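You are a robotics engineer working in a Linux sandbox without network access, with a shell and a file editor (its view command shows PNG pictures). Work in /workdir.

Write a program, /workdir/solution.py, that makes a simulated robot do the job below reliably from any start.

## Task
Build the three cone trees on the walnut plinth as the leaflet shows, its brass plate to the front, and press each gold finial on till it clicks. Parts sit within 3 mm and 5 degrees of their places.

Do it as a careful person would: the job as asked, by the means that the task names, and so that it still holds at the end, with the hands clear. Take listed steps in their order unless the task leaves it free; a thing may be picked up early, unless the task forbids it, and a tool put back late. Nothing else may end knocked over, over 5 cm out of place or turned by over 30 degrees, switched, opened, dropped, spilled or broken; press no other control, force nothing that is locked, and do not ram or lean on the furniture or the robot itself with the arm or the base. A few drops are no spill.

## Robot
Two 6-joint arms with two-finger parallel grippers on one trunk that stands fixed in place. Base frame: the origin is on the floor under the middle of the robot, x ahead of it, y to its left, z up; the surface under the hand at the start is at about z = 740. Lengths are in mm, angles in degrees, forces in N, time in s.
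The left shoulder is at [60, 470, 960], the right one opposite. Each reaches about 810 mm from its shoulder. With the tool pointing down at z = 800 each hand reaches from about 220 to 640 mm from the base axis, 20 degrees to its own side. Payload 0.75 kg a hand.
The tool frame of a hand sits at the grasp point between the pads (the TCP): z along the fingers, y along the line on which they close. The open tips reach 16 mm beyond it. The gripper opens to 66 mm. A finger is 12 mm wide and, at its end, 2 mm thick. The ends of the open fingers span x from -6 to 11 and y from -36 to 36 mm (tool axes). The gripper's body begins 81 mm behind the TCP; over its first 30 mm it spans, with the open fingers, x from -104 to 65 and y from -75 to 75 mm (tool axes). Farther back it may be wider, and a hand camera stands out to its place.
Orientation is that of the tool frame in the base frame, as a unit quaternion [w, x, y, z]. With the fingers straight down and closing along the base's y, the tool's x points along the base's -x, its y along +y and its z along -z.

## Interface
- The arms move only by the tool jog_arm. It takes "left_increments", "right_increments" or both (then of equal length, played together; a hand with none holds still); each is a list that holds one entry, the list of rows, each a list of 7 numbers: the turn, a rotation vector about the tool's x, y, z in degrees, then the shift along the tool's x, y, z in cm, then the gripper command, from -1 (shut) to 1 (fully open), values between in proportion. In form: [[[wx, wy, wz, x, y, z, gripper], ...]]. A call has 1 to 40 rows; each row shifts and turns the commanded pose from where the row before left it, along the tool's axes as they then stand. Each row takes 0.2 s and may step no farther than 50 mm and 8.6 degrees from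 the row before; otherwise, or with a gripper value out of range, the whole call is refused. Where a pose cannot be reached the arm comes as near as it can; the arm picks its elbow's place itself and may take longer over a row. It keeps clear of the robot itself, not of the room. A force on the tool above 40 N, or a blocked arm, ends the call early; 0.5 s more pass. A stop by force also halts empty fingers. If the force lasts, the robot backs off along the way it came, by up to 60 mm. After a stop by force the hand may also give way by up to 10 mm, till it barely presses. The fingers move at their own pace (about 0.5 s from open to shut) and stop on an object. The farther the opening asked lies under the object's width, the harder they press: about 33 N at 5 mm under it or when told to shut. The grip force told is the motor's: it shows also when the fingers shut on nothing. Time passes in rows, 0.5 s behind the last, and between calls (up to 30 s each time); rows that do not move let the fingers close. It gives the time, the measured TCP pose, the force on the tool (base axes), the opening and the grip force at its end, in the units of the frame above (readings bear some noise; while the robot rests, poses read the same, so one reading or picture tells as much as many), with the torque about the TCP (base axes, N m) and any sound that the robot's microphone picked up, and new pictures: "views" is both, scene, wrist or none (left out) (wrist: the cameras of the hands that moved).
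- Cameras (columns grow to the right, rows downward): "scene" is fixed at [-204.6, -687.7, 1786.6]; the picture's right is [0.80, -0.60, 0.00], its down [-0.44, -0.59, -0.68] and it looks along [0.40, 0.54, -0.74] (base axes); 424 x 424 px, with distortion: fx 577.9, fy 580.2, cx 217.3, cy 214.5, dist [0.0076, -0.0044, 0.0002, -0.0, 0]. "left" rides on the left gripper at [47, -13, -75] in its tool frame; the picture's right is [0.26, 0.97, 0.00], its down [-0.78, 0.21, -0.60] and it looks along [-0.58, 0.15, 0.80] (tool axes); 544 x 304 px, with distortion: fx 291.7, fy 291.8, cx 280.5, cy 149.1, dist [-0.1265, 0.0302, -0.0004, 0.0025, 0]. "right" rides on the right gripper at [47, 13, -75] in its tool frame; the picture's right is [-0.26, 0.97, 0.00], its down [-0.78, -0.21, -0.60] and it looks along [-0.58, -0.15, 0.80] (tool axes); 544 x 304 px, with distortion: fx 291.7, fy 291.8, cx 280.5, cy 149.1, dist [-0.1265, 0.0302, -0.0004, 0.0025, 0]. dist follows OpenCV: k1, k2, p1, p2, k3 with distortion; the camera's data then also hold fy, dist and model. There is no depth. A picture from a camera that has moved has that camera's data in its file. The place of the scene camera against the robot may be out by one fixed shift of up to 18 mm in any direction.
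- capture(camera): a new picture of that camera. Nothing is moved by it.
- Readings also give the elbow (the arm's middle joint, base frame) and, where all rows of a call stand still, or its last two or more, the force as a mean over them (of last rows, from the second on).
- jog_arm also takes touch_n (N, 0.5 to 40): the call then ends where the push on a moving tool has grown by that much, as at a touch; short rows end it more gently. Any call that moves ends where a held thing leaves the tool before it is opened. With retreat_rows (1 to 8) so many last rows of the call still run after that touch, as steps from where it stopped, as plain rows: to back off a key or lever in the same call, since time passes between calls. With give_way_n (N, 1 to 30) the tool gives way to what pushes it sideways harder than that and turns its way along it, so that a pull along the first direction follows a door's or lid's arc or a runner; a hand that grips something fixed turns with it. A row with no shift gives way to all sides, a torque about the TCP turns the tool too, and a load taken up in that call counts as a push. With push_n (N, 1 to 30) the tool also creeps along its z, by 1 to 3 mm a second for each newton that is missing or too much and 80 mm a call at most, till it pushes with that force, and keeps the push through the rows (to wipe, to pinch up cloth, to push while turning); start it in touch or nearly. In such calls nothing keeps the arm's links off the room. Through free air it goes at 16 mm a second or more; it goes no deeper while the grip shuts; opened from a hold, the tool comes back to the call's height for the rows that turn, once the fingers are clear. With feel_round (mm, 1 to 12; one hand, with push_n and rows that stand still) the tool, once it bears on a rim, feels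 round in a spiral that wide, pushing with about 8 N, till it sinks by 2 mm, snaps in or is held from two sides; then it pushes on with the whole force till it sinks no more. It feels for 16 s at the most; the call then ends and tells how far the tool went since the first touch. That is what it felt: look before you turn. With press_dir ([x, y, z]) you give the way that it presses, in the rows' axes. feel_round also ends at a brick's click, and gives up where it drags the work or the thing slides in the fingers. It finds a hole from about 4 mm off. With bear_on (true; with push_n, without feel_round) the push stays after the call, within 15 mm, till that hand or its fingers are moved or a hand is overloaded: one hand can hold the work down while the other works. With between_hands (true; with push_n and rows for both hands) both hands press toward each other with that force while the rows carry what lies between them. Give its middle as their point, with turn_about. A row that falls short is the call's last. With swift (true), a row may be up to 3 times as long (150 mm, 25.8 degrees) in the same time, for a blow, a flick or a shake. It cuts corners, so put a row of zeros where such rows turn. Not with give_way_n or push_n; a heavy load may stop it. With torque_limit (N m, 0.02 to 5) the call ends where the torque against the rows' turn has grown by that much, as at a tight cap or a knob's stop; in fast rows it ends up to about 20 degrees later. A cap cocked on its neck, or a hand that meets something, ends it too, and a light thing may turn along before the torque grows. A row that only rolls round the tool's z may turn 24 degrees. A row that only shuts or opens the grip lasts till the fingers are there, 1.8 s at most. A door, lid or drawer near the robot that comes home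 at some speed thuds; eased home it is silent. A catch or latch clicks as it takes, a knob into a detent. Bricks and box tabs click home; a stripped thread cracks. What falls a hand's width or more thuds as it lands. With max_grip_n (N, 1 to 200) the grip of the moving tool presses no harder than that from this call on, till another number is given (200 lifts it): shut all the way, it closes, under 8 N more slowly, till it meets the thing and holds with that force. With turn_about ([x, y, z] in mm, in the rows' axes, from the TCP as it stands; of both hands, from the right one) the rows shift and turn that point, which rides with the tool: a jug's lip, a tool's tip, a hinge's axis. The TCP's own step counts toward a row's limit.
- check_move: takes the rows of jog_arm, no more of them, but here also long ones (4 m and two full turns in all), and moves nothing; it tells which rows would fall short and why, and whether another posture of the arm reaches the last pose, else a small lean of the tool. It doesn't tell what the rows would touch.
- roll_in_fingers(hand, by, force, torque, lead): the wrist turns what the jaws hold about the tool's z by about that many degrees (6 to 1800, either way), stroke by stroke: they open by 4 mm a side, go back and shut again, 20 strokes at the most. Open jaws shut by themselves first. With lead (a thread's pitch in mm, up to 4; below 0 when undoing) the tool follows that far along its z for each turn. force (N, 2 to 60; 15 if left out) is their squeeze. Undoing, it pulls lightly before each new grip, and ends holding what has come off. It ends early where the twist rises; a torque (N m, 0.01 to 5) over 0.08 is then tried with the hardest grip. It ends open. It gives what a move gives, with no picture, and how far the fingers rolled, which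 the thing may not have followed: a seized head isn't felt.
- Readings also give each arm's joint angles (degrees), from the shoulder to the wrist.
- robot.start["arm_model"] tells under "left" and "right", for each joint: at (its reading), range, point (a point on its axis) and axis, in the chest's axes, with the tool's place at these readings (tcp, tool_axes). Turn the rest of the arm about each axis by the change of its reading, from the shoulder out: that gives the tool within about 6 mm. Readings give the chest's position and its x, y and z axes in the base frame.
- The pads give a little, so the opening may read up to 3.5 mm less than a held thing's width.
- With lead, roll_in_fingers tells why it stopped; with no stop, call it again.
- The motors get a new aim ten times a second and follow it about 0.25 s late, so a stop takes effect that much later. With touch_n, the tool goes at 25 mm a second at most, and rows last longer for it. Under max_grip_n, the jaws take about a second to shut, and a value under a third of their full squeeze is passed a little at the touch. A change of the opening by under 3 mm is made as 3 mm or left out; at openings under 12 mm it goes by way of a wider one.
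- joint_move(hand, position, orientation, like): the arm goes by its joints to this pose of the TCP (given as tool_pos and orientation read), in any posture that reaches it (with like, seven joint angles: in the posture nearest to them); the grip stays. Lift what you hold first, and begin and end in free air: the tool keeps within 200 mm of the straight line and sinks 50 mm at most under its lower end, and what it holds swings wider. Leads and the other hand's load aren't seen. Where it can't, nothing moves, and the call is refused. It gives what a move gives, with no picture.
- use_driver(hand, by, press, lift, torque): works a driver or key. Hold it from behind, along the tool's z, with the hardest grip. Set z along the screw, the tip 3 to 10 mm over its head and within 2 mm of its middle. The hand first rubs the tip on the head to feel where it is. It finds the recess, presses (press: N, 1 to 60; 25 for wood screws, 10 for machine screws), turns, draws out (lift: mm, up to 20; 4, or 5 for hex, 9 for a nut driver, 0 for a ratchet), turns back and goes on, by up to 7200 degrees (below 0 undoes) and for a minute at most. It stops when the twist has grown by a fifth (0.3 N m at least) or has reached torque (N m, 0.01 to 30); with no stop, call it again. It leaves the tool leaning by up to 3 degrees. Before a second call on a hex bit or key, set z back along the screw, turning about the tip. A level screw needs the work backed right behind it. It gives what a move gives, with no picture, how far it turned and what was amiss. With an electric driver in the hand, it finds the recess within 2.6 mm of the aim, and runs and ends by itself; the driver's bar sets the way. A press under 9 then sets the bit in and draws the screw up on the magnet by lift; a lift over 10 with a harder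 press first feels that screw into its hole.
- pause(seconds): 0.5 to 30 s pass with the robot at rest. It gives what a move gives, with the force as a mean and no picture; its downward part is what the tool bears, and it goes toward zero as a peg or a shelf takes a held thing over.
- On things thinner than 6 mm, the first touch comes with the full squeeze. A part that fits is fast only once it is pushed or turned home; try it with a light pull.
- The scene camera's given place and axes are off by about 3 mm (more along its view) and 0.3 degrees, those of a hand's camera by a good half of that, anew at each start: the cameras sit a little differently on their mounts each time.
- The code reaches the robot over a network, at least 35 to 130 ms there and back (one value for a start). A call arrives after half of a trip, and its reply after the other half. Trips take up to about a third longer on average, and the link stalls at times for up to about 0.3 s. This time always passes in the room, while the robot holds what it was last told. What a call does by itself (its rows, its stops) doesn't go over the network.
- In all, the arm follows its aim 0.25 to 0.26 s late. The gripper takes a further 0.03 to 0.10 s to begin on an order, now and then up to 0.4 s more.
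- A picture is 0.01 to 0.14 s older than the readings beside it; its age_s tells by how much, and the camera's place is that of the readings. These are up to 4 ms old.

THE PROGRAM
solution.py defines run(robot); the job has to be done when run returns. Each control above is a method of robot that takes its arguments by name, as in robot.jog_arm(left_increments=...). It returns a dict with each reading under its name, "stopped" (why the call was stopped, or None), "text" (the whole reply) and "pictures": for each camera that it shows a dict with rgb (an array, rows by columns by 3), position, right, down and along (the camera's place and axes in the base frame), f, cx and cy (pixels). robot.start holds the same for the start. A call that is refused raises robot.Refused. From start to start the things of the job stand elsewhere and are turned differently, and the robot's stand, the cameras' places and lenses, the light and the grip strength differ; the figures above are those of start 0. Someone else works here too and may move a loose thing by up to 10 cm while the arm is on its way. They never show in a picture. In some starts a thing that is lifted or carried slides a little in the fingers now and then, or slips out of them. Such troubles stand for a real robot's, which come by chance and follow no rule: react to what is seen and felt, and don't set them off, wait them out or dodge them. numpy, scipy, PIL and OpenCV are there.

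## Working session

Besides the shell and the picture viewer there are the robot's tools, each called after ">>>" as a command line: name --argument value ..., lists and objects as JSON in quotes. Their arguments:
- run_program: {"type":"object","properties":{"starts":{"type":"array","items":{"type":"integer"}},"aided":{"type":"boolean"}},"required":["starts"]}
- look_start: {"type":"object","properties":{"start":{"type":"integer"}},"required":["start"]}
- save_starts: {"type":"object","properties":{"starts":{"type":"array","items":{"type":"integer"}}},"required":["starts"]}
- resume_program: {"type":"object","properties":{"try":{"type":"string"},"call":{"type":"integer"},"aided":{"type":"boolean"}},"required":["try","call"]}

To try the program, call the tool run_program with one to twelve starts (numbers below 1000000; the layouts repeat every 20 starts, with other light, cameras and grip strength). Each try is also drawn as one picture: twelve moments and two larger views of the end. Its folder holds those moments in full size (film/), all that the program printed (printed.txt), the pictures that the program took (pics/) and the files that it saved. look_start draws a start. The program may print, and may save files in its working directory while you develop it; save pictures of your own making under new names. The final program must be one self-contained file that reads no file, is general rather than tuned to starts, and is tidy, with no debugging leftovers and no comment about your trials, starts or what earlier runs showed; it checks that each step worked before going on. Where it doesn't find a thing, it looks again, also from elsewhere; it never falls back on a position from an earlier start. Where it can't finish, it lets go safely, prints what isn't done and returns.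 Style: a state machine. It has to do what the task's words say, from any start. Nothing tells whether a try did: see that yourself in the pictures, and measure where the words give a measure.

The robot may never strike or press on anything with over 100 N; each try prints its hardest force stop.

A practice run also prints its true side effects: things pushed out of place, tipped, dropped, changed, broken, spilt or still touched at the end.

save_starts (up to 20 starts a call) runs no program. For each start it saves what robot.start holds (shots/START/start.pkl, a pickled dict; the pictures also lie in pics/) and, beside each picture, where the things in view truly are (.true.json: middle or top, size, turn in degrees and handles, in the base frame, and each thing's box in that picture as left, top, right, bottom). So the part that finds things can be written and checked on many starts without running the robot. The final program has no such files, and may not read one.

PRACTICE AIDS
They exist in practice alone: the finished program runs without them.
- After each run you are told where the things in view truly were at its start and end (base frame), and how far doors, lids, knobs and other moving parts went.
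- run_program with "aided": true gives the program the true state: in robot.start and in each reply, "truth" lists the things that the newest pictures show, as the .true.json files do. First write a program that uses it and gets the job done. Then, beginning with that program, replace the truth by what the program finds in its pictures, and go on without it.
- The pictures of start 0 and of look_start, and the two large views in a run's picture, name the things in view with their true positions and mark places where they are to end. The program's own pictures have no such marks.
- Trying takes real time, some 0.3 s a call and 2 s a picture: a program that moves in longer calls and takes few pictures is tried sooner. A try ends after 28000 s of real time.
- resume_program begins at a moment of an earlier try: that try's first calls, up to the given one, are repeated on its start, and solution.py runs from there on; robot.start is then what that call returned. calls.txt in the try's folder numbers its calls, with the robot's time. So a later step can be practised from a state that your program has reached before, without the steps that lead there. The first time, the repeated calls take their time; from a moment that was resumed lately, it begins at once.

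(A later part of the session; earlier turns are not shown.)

```bash
cd /workdir && wc -l src/*.py
```

```text
    96 src/10_geometry.py
    93 src/20_arm.py
    32 src/25_gripper.py
    92 src/30_view.py
    97 src/35_shape.py
   135 src/37_parts.py
   118 src/40_fit.py
    44 src/42_holes.py
   126 src/44_calibrate.py
   250 src/46_find.py
   169 src/50_hand.py
   293 src/55_scene.py
   120 src/60_plan.py
   113 src/65_hold.py
   540 src/70_job.py
  2318 total
```

```bash
cd /workdir && cat src/70_job.py
```

```text
# ----------------------------------------------------------------------------- the job

# Poses of the right hand (azimuth, lean, x, y, z); the left hand's are their mirror images.
PARK = (0, 0, 280, -480, 1070)
SURVEY = [(10, -10, 240, -470, 1040), (0, -20, 330, -310, 1070), (-70, -10, 480, -160, 1020),
          (20, -10, 220, -130, 1040), (60, 0, 280, -140, 1070), (60, -10, 310, -210, 1070),
          (90, -10, 300, -160, 1040), (120, -40, 350, -140, 1040), (120, 0, 460, -160, 1040),
          (90, 0, 470, -500, 1070), (110, -20, 300, -500, 1020)]
SHOW, WATCH = (45, 35, 345, -20, 1020), (45, 35, 255, -70, 1095)
SURVEY_PLAY = np.array([25, 8, 45, 45, 20])
# Parts with much play are centred while they still hang free, and slide the last bit by themselves.
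LET_GO_OVER_SEAT = {"cone": 1.5, "collar": 5.0}
RELAY_COST = 7.0
MOST_TROUBLES = 16
MOST_PRESSES = 3
MOST_TOURS = 3
MOST_NUDGES = 14
NUDGE_FROM = 2.0
TOLERANCE = 3.0
SIDES = ("right", "middle", "left")


def posture(kin, azimuth, lean, x, y, z):
    return kin.joints(attitude(kin.side * azimuth, lean), np.array([x, kin.side * y, z], float))


@dataclasses.dataclass
class Move:
    """A part's way: which hand takes it and how, and to which tree or resting pose it goes."""

    hand: Hand
    part: Part
    rot: np.ndarray
    opening: float
    tree: int = None
    rest: Pose = None
    near: np.ndarray = None
    views: list = None
    failures: int = 0
    at_tree: bool = False


class Job:
    """The state machine: each state is a method that returns the next."""

    def __init__(self, robot):
        self.hands = [Hand(robot, "left"), Hand(robot, "right")]
        self.scene = self.move = self.hold = None
        self.troubles = self.nudges = 0
        self.relays = self.tours = 0  # Both count from the last change to a tree.
        self.askew = []
        self.doubted = []
        self.presses = [0, 0, 0]
        self.rng = np.random.default_rng(0)

    def run(self):
        state = self.calibrate
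        while state is not None:
            try:
                state = state()
            except Trouble as trouble:
                print("trouble:", trouble)
                self.troubles += 1
                state = self.recover if self.troubles <= MOST_TROUBLES + 4 else self.abandon if self.hold else None
        self.report()

    def report(self):
        """Prints what is not done."""
        trees = self.scene.trees if self.scene else [[], [], []]
        for tree, (side, parts) in enumerate(zip(SIDES, trees)):
            if len(parts) < len(LEAFLET):
                print(f"not done: the {side} tree lacks", ", ".join(step[tree].name for step in LEAFLET[len(parts):]))
            elif tree not in self.scene.clicked:
                print(f"not done: the {side} tree's finial has not clicked")
        for tree, part in self.scene.askew(TOLERANCE) if self.scene else []:
            print(f"not done: the {SIDES[tree]} tree's {part.kind.name} stands off its place")

    # ------------------------------------------------------------------------- getting about

    def other(self, hand):
        return self.hands[hand is self.hands[0]]

    def obstacles(self, hand, parked=True):
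        other = self.other(hand)
        q = posture(other.kin, *PARK) if parked else other.q
        return (self.scene.things() if self.scene else []) + ROBOT_BODY + arm_blocks(other.kin, q)

    def load_of(self, hand):
        return self.hold.load if self.hold and self.hold.hand is hand else None

    def space(self, hand):
        return Space(hand.kin, self.obstacles(hand, parked=False), hand.opening, self.load_of(hand))

    def look(self, hand):
        return self.hold.look() if self.load_of(hand) else hand.look()

    def go(self, hand, q):
        if np.abs(q - hand.q).max() < 2:
            return
        for margin in (20, 10, 4):
            corners = self.space(hand).route(hand.q, q, margin)
            if corners is not None:
                return hand.travel(corners)
        raise Trouble(f"no free way for the {hand.name} hand")

    def park(self, hand):
        self.go(hand, posture(hand.kin, *PARK))

    def tour(self, look):
        """What look gives at each hand's survey poses, which shift after a tour in vain."""
        sights = []
        for hand in self.hands:
            self.park(hand)
        for hand in self.hands:
            for pose in SURVEY:
                shifts = self.rng.uniform(-1, 1, (8, 5)) * SURVEY_PLAY * min(self.tours, 1)
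                options = [q for q in (posture(hand.kin, *(pose + shift)) for shift in shifts) if not np.isnan(q).any()]
                options = [q for q in options if self.space(hand).room(q[None])[0] > 24]
                if options:
                    self.go(hand, options[0])
                    sights.append((hand, look(hand)))
            self.park(hand)
        self.tours += 1
        return sights

    def look_round(self, hand, marks, near, ignoring):
        """Views of some marks from two sides, taken close to a posture."""
        views = []
        self.park(self.other(hand))
        for q in vantages(self.space(hand), hand.view.from_tool(), marks, near, ignoring + [self.scene.plinth], self.rng):
            self.go(hand, q)
            views.append(self.look(hand))
        return views

    def gauge(self, hold):
        """Has the other hand see from the side how a rod sits in the fingers: its foot may be out of its own hand's sight."""
        hand, other = hold.hand, self.other(hold.hand)
        self.go(hand, posture(hand.kin, *SHOW))
        self.go(other, posture(other.kin, *WATCH))
        other.set_opening(FULL_OPENING)
        own, side = hand.look(), other.look()
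        side.screens += own.screens
        pose, support = fit_pose(hold.kind.shape, hold.pose(), [own, side], (3, 3, 3, 4, 4, 0), hold.kind.grip)
        if support > LEAST_SUPPORT["rod"]:
            hold.gripped = pose.within(*own.tool)
        self.park(other)
        hold.look()

    def come_before(self, move):
        self.park(self.other(move.hand))
        place = grip_pose(self.scene, move.part, move.rot)[0]
        self.go(move.hand, move.hand.joints(move.rot, place - STAND_OFF * move.rot[:, 2]))
        move.hand.set_opening(move.opening)

    def close_on(self, move):
        """Comes down on a part and closes the fingers."""
        hand, part, rot = move.hand, move.part, move.rot
        place = grip_pose(self.scene, part, rot)[0]
        for up, back in ((0.7, 18), (1, 0), (0.4, 0), (0, 0)):
            hand.slide(rot, place + up * DESCENT * UP - back * rot[:, 2])
        hand.settle(rot, place, 2.0, 2)
        hand.set_opening(0, rest=5, max_grip_n=part.kind.force)
        hold = Hold(hand, part)
        if not hold.firm():
            raise Trouble(f"the fingers missed the {part.kind.name}")
        return hold

    def let_go(self, move):
        """Opens the fingers and draws back."""
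        move.hand.relax()
        move.hand.set_opening(move.part.kind.opening, rest=3)
        self.hold = None
        rot, pos = move.hand.pose()
        move.hand.slide(rot, pos - STAND_OFF * rot[:, 2], rest=1)

    # ------------------------------------------------------------------------- planning

    def hover(self, hand, load, seat, entry):
        """The tool's rotation for bringing a load into a pose, and the posture in which it hangs over the entry."""
        for least in (SEATING_GAP, LAST_GAP):
            cost, rot = best_seating(hand.kin, self.obstacles(hand), load, seat, entry, least)
            if cost < np.inf:
                return rot, hand.joints(rot, entry + HOVER * UP - rot @ load.pose.foot)
        raise Trouble(f"no room to put the {load.kind.name} in its place")

    def resting_place(self, hand, load, lying, onward=lambda part: 0.0):
        """The best free pose on the board to leave a load in; onward gives the cost of going on from there."""
        board, kind, things = self.scene.board, load.kind, self.obstacles(hand)
        least, best = np.inf, None
        for x, y, azimuth, drop in self.rng.uniform((-150, -330, 0, -20), (150, 330, 360, 9), (400 if lying else 150, 4)):
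            drop = max(drop, 0)
            spot = board.middle + board.rot @ [x, y, 4 + drop]
            left = Part(kind, kind.lying(spot, azimuth) if lying else Pose(spot))
            if gaps(left.surface(), things).min() > 22:
                cost = best_seating(hand.kin, things, load, left.pose, left.pose.foot)[0] + 3 * drop
                cost += onward(left) if cost < least else 0
                if cost < least:
                    least, best = cost, left.pose
        if best is None:
            raise Trouble(f"no spot to put the {kind.name} down")
        return best

    def plan_move(self, parts, kinds):
        """The easiest of the moves that take loose parts to the trees, directly or by way of the board."""
        scene, ways = self.scene, list(itertools.product(self.hands, LEANS))

        def picks_of(part, numbers):
            return [best_pick(hand.kin, self.obstacles(hand), scene, part, lean) for hand, lean in (ways[i] for i in numbers)]

        def seat_cost(tree, hand, lean):
            things = [thing for thing in self.obstacles(hand) if thing not in parts]
            load, tilted = (planned_load(kinds[tree], lean - less) for less in (0, LEAN_PLAY))
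            cost = best_seating(hand.kin, things, load, *scene.way_onto(tree))[0]
            tight = cost < np.inf and best_seating(hand.kin, things, tilted, *scene.way_onto(tree), LAST_GAP)[0] == np.inf
            return cost + abs(lean - LEANS[0]) / 12 + 3 * tight

        picks = {part: picks_of(part, range(len(ways))) for part in parts}
        pick_costs = {part: np.array([pick[0] for pick in picks[part]]) for part in parts}
        seat_costs = {tree: np.array([seat_cost(tree, *way) for way in ways]) for tree in kinds}
        pairs = [(part, tree) for part in parts for tree, kind in kinds.items()
                 if part.kind.name == kind.name and scene.threaded_on(part) in (None, tree)]
        direct = {(part, tree): (pick_costs[part] + seat_costs[tree]).min() for part, tree in pairs}
        relayed = {(part, tree): pick_costs[part].min() + seat_costs[tree].min() + RELAY_COST * 3 ** self.relays
                   + 50 * (part.kind.role == "rod" and part.stands()) for part, tree in pairs}
        costs = {pair: min(direct[pair], relayed[pair], 200) for pair in pairs}
        orders = itertools.permutations(parts + [None] * (len(kinds) - len(parts)))
        order = min(orders, key=lambda order: sum(costs.get(pair, 1000) for pair in zip(order, kinds)))
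        part, tree = min(zip(order, kinds), key=lambda pair: costs.get(pair, 1000) - 100 * (
            pair in costs and scene.threaded_on(pair[0]) is not None))
        if costs.get((part, tree), 200) == 200:
            raise Trouble(f"no {kinds[tree].role} can be reached")
        part.kind = kinds[tree]
        if direct[part, tree] <= relayed[part, tree]:
            way = (pick_costs[part] + seat_costs[tree]).argmin()
            return Move(ways[way][0], part, *picks[part][way][1:], tree=tree)
        lying = not part.stands() or part.kind.role == "rod"
        way, takers = pick_costs[part].argmin(), np.argsort(seat_costs[tree])[:8 if lying else 2]
        move = Move(ways[way][0], part, *picks[part][way][1:])
        move.rest = self.resting_place(move.hand, self.coming_load(move), lying, lambda left: min(
            pick[0] + seat_costs[tree][i] for i, pick in zip(takers, picks_of(left, takers))))
        self.relays += 1
        return move

    def coming_load(self, move):
        return Part(move.part.kind, move.part.pose.within(move.rot, grip_pose(self.scene, move.part, move.rot)[0]))

    def plan_press(self, tree):
        finial = self.scene.trees[tree][-1]
        ways = [best_press(hand.kin, self.obstacles(hand), finial) for hand in self.hands]
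        way = np.argmin([cost for cost, _ in ways])
        if ways[way][0] == np.inf:
            raise Trouble("a finial cannot be reached")
        return Move(self.hands[way], finial, ways[way][1], finial.kind.opening, tree=tree)

    def plan_nudge(self, tree, part):
        ways = list(itertools.product(self.hands, LEANS))
        picks = [best_pick(hand.kin, self.obstacles(hand), self.scene, part, lean) for hand, lean in ways]
        way = np.argmin([pick[0] + lean / 30 for pick, (_, lean) in zip(picks, ways)])
        if picks[way][0] == np.inf:
            raise Trouble(f"a {part.kind.name} cannot be reached")
        return Move(ways[way][0], part, *picks[way][1:], tree=tree)

    # ------------------------------------------------------------------------- states

    def calibrate(self):
        """Looks the table over, finds the arms' errors from those pictures, and then the parts."""
        pictures = self.tour(Hand.picture)
        for hand in self.hands:
            hand.fix_mount()
        for hand in self.hands:
            hand.kin.cal = CAL_START.copy()
        views = [HandView(picture, hand.kin, hand.opening) for hand, picture in pictures]
        holes = Calibration(views).solve()
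        for (hand, _), view in zip(pictures, views):
            hand.view = view
        self.scene = Scene(holes, Plan(views, *TABLE_AREA))
        return self.choose

    def survey(self):
        """Looks the table over again."""
        scene, move, held = self.scene, self.move, self.hold and self.hold.load
        plan = Plan([view for _, view in self.tour(self.look)], *TABLE_AREA)
        scene.see_trees(plan)
        scene.take_stock(plan, held)
        due = move and scene.wanted().get(move.tree) is move.part.kind
        if held:
            return self.carry if due or move.tree is None else self.set_aside
        lost = due and move.at_tree and scene.missing(move.part.kind.role)
        return self.inspect if lost and self.tours < MOST_TOURS else self.choose

    def choose(self):
        """Picks the next move of the leaflet's present step."""
        scene, kinds = self.scene, self.scene.wanted()
        self.move = None
        for tree, parts in enumerate(scene.trees):
            if len(parts) == len(LEAFLET) and tree not in scene.clicked and self.presses[tree] < MOST_PRESSES:
                self.presses[tree] += 1
                self.move = self.plan_press(tree)
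                return self.press
        if not kinds:
            return self.review
        role = next(iter(kinds.values())).role
        if role == "cone" and len(kinds) == 3 and not self.tours:
            return self.survey  # The close fits may have shifted the plinth.
        parts = [part for part in scene.loose if part.kind.role == role]
        if len(parts) < len(kinds) and self.tours < (2 if parts else MOST_TOURS):
            raise Trouble(f"a {role} was not found")
        if not parts:
            return self.finish
        self.move = self.plan_move(parts, kinds)
        in_the_way = scene.threaded_on(self.move.part) is not None
        return self.approach if self.move.tree is None or in_the_way else self.sight

    def sight(self):
        """Measures the top of the tree from two sides, with the hand that is going to work there."""
        scene, move, hand, tree = self.scene, self.move, self.move.hand, self.move.tree
        seat, top = scene.way_onto(tree)
        move.near = self.hover(hand, self.load_of(hand) or self.coming_load(move), seat, top)[1]
        marks = top + np.vstack([[0, 0, 0], 11 * RING[::8]] + [[0, 0, 7], [0, 0, -12], [0, 0, -22]] * bool(scene.trees[tree]))
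        move.views = self.look_round(hand, marks, move.near, scene.trees[tree])
        scene.see_top(tree, move.views)
        return self.mate if self.hold else self.approach

    def approach(self):
        """Brings the hand before the part and measures it from there."""
        hand, part = self.move.hand, self.move.part
        self.come_before(self.move)
        spread = (2, 2, 0.5, 0.5, 0.5, 0) if part.stands() else (2, 2, 0.5, 1, 1, 4)
        pose, support = fit_pose(part.kind.shape, part.pose, [hand.look()], spread, part.kind.grip)
        # Edges can be faint in the hand's shadow, so a part that a new survey has found at the same spot is believed.
        found_again = any(np.linalg.norm(part.middle() - spot) < 5 for spot in self.doubted)
        if support < (0.09 if found_again else LEAST_SUPPORT[part.kind.role]):
            self.doubted.append(part.middle())
            raise Trouble(f"the {part.kind.name} was not seen where it had been")
        part.pose = pose
        return self.grasp

    def grasp(self):
        """Takes the part and lifts it."""
        scene, part, hold = self.scene, self.move.part, self.close_on(self.move)
        scene.loose.remove(part)
        self.hold, foot, tree = hold, hold.pose().foot, scene.threaded_on(part)
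        if tree is not None:
            hold.rise(max(scene.way_onto(tree)[1][2] + HOVER, foot[2] + 10))
        elif part.kind.role == "rod" and part.stands():
            hold.rise(foot[2] + LIFT)
        else:
            hold.move(foot + LIFT * UP, step=8.0)
        return self.carry

    def carry(self):
        """Sees how the part sits in the fingers."""
        move, hold, before = self.move, self.hold, self.hold.gripped
        hold.look()
        if not hold.firm():
            raise Trouble(f"the {hold.kind.name} has slipped")
        if hold.kind.role == "rod" and (move.failures or hold.gripped is not before):
            self.gauge(hold)
        return self.leave if move.tree is None else self.mate if move.views else self.sight

    def mate(self):
        """Threads the part onto its tree and lowers it; a finial is pressed as hard as the grip allows."""
        scene, hold, hand, tree = self.scene, self.hold, self.hold.hand, self.move.tree
        role = hold.kind.role
        hold.rot, q = self.hover(hand, hold.load, *scene.way_onto(tree))
        self.go(hand, q)
        self.move.at_tree, hand.clicked = True, False
        view = hold.check()
        if role == "finial":
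            scene.see_top(tree, self.move.views + [view])
        seat, entry = scene.way_onto(tree)
        end = seat.foot + LET_GO_OVER_SEAT.get(role, 0) * UP
        if role in LET_GO_OVER_SEAT:
            start = entry + 5 * UP
            hold.move(start)
        else:
            start = hold.enter(entry)
        if role in ("spool", "disc"):
            start = hold.enter(entry - TENON_LENGTH * UP)
        if role == "finial":
            hold.sink(start, start - 4.5 * UP, 2.5, 2)
            if hold.pose().foot[2] - end[2] < MOST_HEIGHT[role] and not hand.clicked:
                hold.press(end)
        elif hold.set_down(start, end) > (12 if role == "rod" else 5):
            raise Trouble(f"the {hold.kind.name} did not go all the way down")
        if role in LET_GO_OVER_SEAT:
            hold.centre(end)
        return self.release

    def leave(self):
        """Puts the part down on the board, or a rod back into the rack."""
        hold, rest = self.hold, self.move.rest
        slot = hold.kind.role == "rod" and rest.axis[2] > 0.7
        entry = rest.foot + 25 * slot * UP
        hold.rot, q = self.hover(hold.hand, hold.load, rest, entry)
        self.go(hold.hand, q)
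        hold.check(rest.axis)
        hold.set_down(hold.enter(entry) if slot else entry + HOVER * UP, rest.foot)
        return self.release

    def release(self):
        """Lets the part go."""
        move = self.move
        self.let_go(move)
        if move.tree is not None:
            return self.inspect
        self.scene.loose.append(Part(move.part.kind, move.rest))
        return self.choose

    def inspect(self):
        """Looks whether the part sits on its tree as it should; in doubt also from other sides."""
        scene, move, hand, tree, kind = self.scene, self.move, self.move.hand, self.move.tree, self.move.part.kind
        loose = [part for part in scene.loose if part is not move.part]
        supposed = [Part(kind, pose) for pose in scene.places_on(tree, kind)]
        scene.loose, views = loose + supposed, [hand.look()]
        part = scene.see_placed(tree, kind, views)
        if not (part and scene.sits(tree, part, views)):
            middle = (part or supposed[0]).pose.at(kind.grip)
            marks = middle + np.vstack([[0, 0, 0], kind.width / 2 * RING[::8], 35 * UP * (kind.role == "cone")])
            views += self.look_round(hand, marks, move.near, scene.trees[tree] + supposed)
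            part = scene.see_placed(tree, kind, views)
        scene.loose = loose
        if part is None:
            raise Trouble(f"the {kind.name} is not on its tree")
        if kind.role == "finial" and hand.clicked:
            scene.clicked.add(tree)
        elif not scene.sits(tree, part, views):
            scene.loose.append(part)
            self.troubles += 1
            return self.choose if self.troubles <= MOST_TROUBLES else self.finish
        scene.trees[tree].append(part)
        self.relays = self.tours = 0
        return self.choose

    def press(self):
        """Presses a finial that has not yet clicked home with the fingertips."""
        scene, move, hand, finial, rot = self.scene, self.move, self.move.hand, self.move.part, self.move.rot
        self.park(self.other(hand))
        move.near = hand.joints(rot, press_pose(finial, rot) + OVER_SPIKE * UP)
        self.go(hand, move.near)
        hand.set_opening(move.opening)
        scene.loose.append(scene.trees[move.tree].pop())
        move.at_tree, hand.clicked = True, False
        finial.pose, support = fit_pose(FINIAL, finial.pose, [hand.look()], (2.5, 2.5, 1, 1, 1, 0), BALL)
        if support > LEAST_SUPPORT["finial"]:
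            place = press_pose(finial, rot)
            hand.set_opening(TIP_GAP, rest=3, max_grip_n=finial.kind.force)
            for above in (14, 9, 6, 4):
                hand.slide(rot, place + above * UP)
            hand.settle(rot, place + 4 * UP, 1.5, 3)
            hand.press(rot, place, UNDER_TIPS, 36, 7)
            hand.set_opening(move.opening, rest=3)
            hand.slide(rot, place + OVER_SPIKE * UP, rest=1)
        return self.inspect

    def review(self):
        """Has the finished trees surveyed, and what stands off its hole straightened, till nothing does."""
        if not self.tours:
            return self.survey
        self.askew = self.scene.askew(NUDGE_FROM)
        return self.straighten if self.askew and self.nudges < MOST_NUDGES else self.finish

    def straighten(self):
        """Takes hold of a cone or finial on its tree and brings it right over the hole."""
        tree, part = self.askew.pop(0)
        self.nudges, self.tours = self.nudges + 1, 0
        self.move = self.plan_nudge(tree, part)
        self.come_before(self.move)
        hold = self.close_on(self.move)
        hold.centre(self.scene.holes[tree] * [1, 1, 0] + (hold.pose().foot[2] + 1) * UP)
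        self.let_go(self.move)
        return self.straighten if self.askew else self.review

    def back_off(self, hand):
        """Takes a hand straight out of where it works: up if it holds a part, else open and backward."""
        hand.send([], rest=3)
        if self.hold and not self.hold.firm():
            self.hold = None
        if self.hold is None:
            hand.set_opening(self.move.opening, rest=3)
        rot, pos = hand.pose()
        close = self.space(hand).room(hand.q[None])[0] < 12
        if close and self.hold:
            self.hold.rot, foot = rot, self.hold.pose().foot
            tree = self.scene.threaded_on(Part(self.hold.kind, self.hold.pose()))
            clear = BOARD_TOP + LIFT if tree is None else self.scene.way_onto(tree)[1][2] + HOVER
            self.hold.rise(max(clear, foot[2] + 5))
        elif close:
            hand.slide(rot, pos - STAND_OFF * rot[:, 2])
        rot, pos = hand.pose()
        shifts = np.array([up * UP - back * rot[:, 2] for up in (110, 70) for back in (0, 40, 80)])
        _, gap = self.space(hand).along(rot, pos + np.linspace(0.25, 1, 4)[:, None] * shifts[:, None])
        if pos[2] < 900 and gap.max() > 8 and self.hold is None:
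            hand.slide(rot, pos + shifts[np.argmax(gap > 8)], step=20.0)

    def recover(self):
        """Gets clear after a trouble, and then tries again, puts the part down or looks about."""
        move, last = self.move, self.troubles > MOST_TROUBLES
        if self.hold and move.at_tree and move.hand.clicked:
            return self.release
        if move:
            self.back_off(move.hand)
            move.failures, move.views = move.failures + 1, None
        if self.hold and (last or move.failures > 2):
            return self.set_aside
        if last:
            return self.finish
        if self.hold and move.failures == 1:
            return self.carry
        return self.survey if self.scene else self.calibrate

    def set_aside(self):
        """Chooses a place to put the held part down: a rod's slot in the rack, or a free spot on the board."""
        move, part, rod = self.move, self.move.part, self.hold.kind.role == "rod"
        if rod and part.stands() and self.scene.threaded_on(part) is None:
            move.rest = part.pose
        else:
            move.rest = self.resting_place(move.hand, self.hold.load, rod or not part.stands())
        move.tree, move.at_tree = None, False
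        return self.carry

    def abandon(self):
        """Lowers a part that could not be put anywhere till it bears on something, and lets it go there."""
        hold, hand = self.hold, self.hold.hand
        height = self.space(hand).measure(hand.q[None])[1][0] - TABLE_TOP
        self.hold, hold.rot, foot = None, hand.pose()[0], hold.pose().foot
        with contextlib.suppress(Trouble):
            hold.sink(foot, foot - height * UP, 8, 2)
        self.let_go(self.move)
        return self.finish

    def finish(self):
        for hand in self.hands:
            self.park(hand)


def run(robot):
    Job(robot).run()
```

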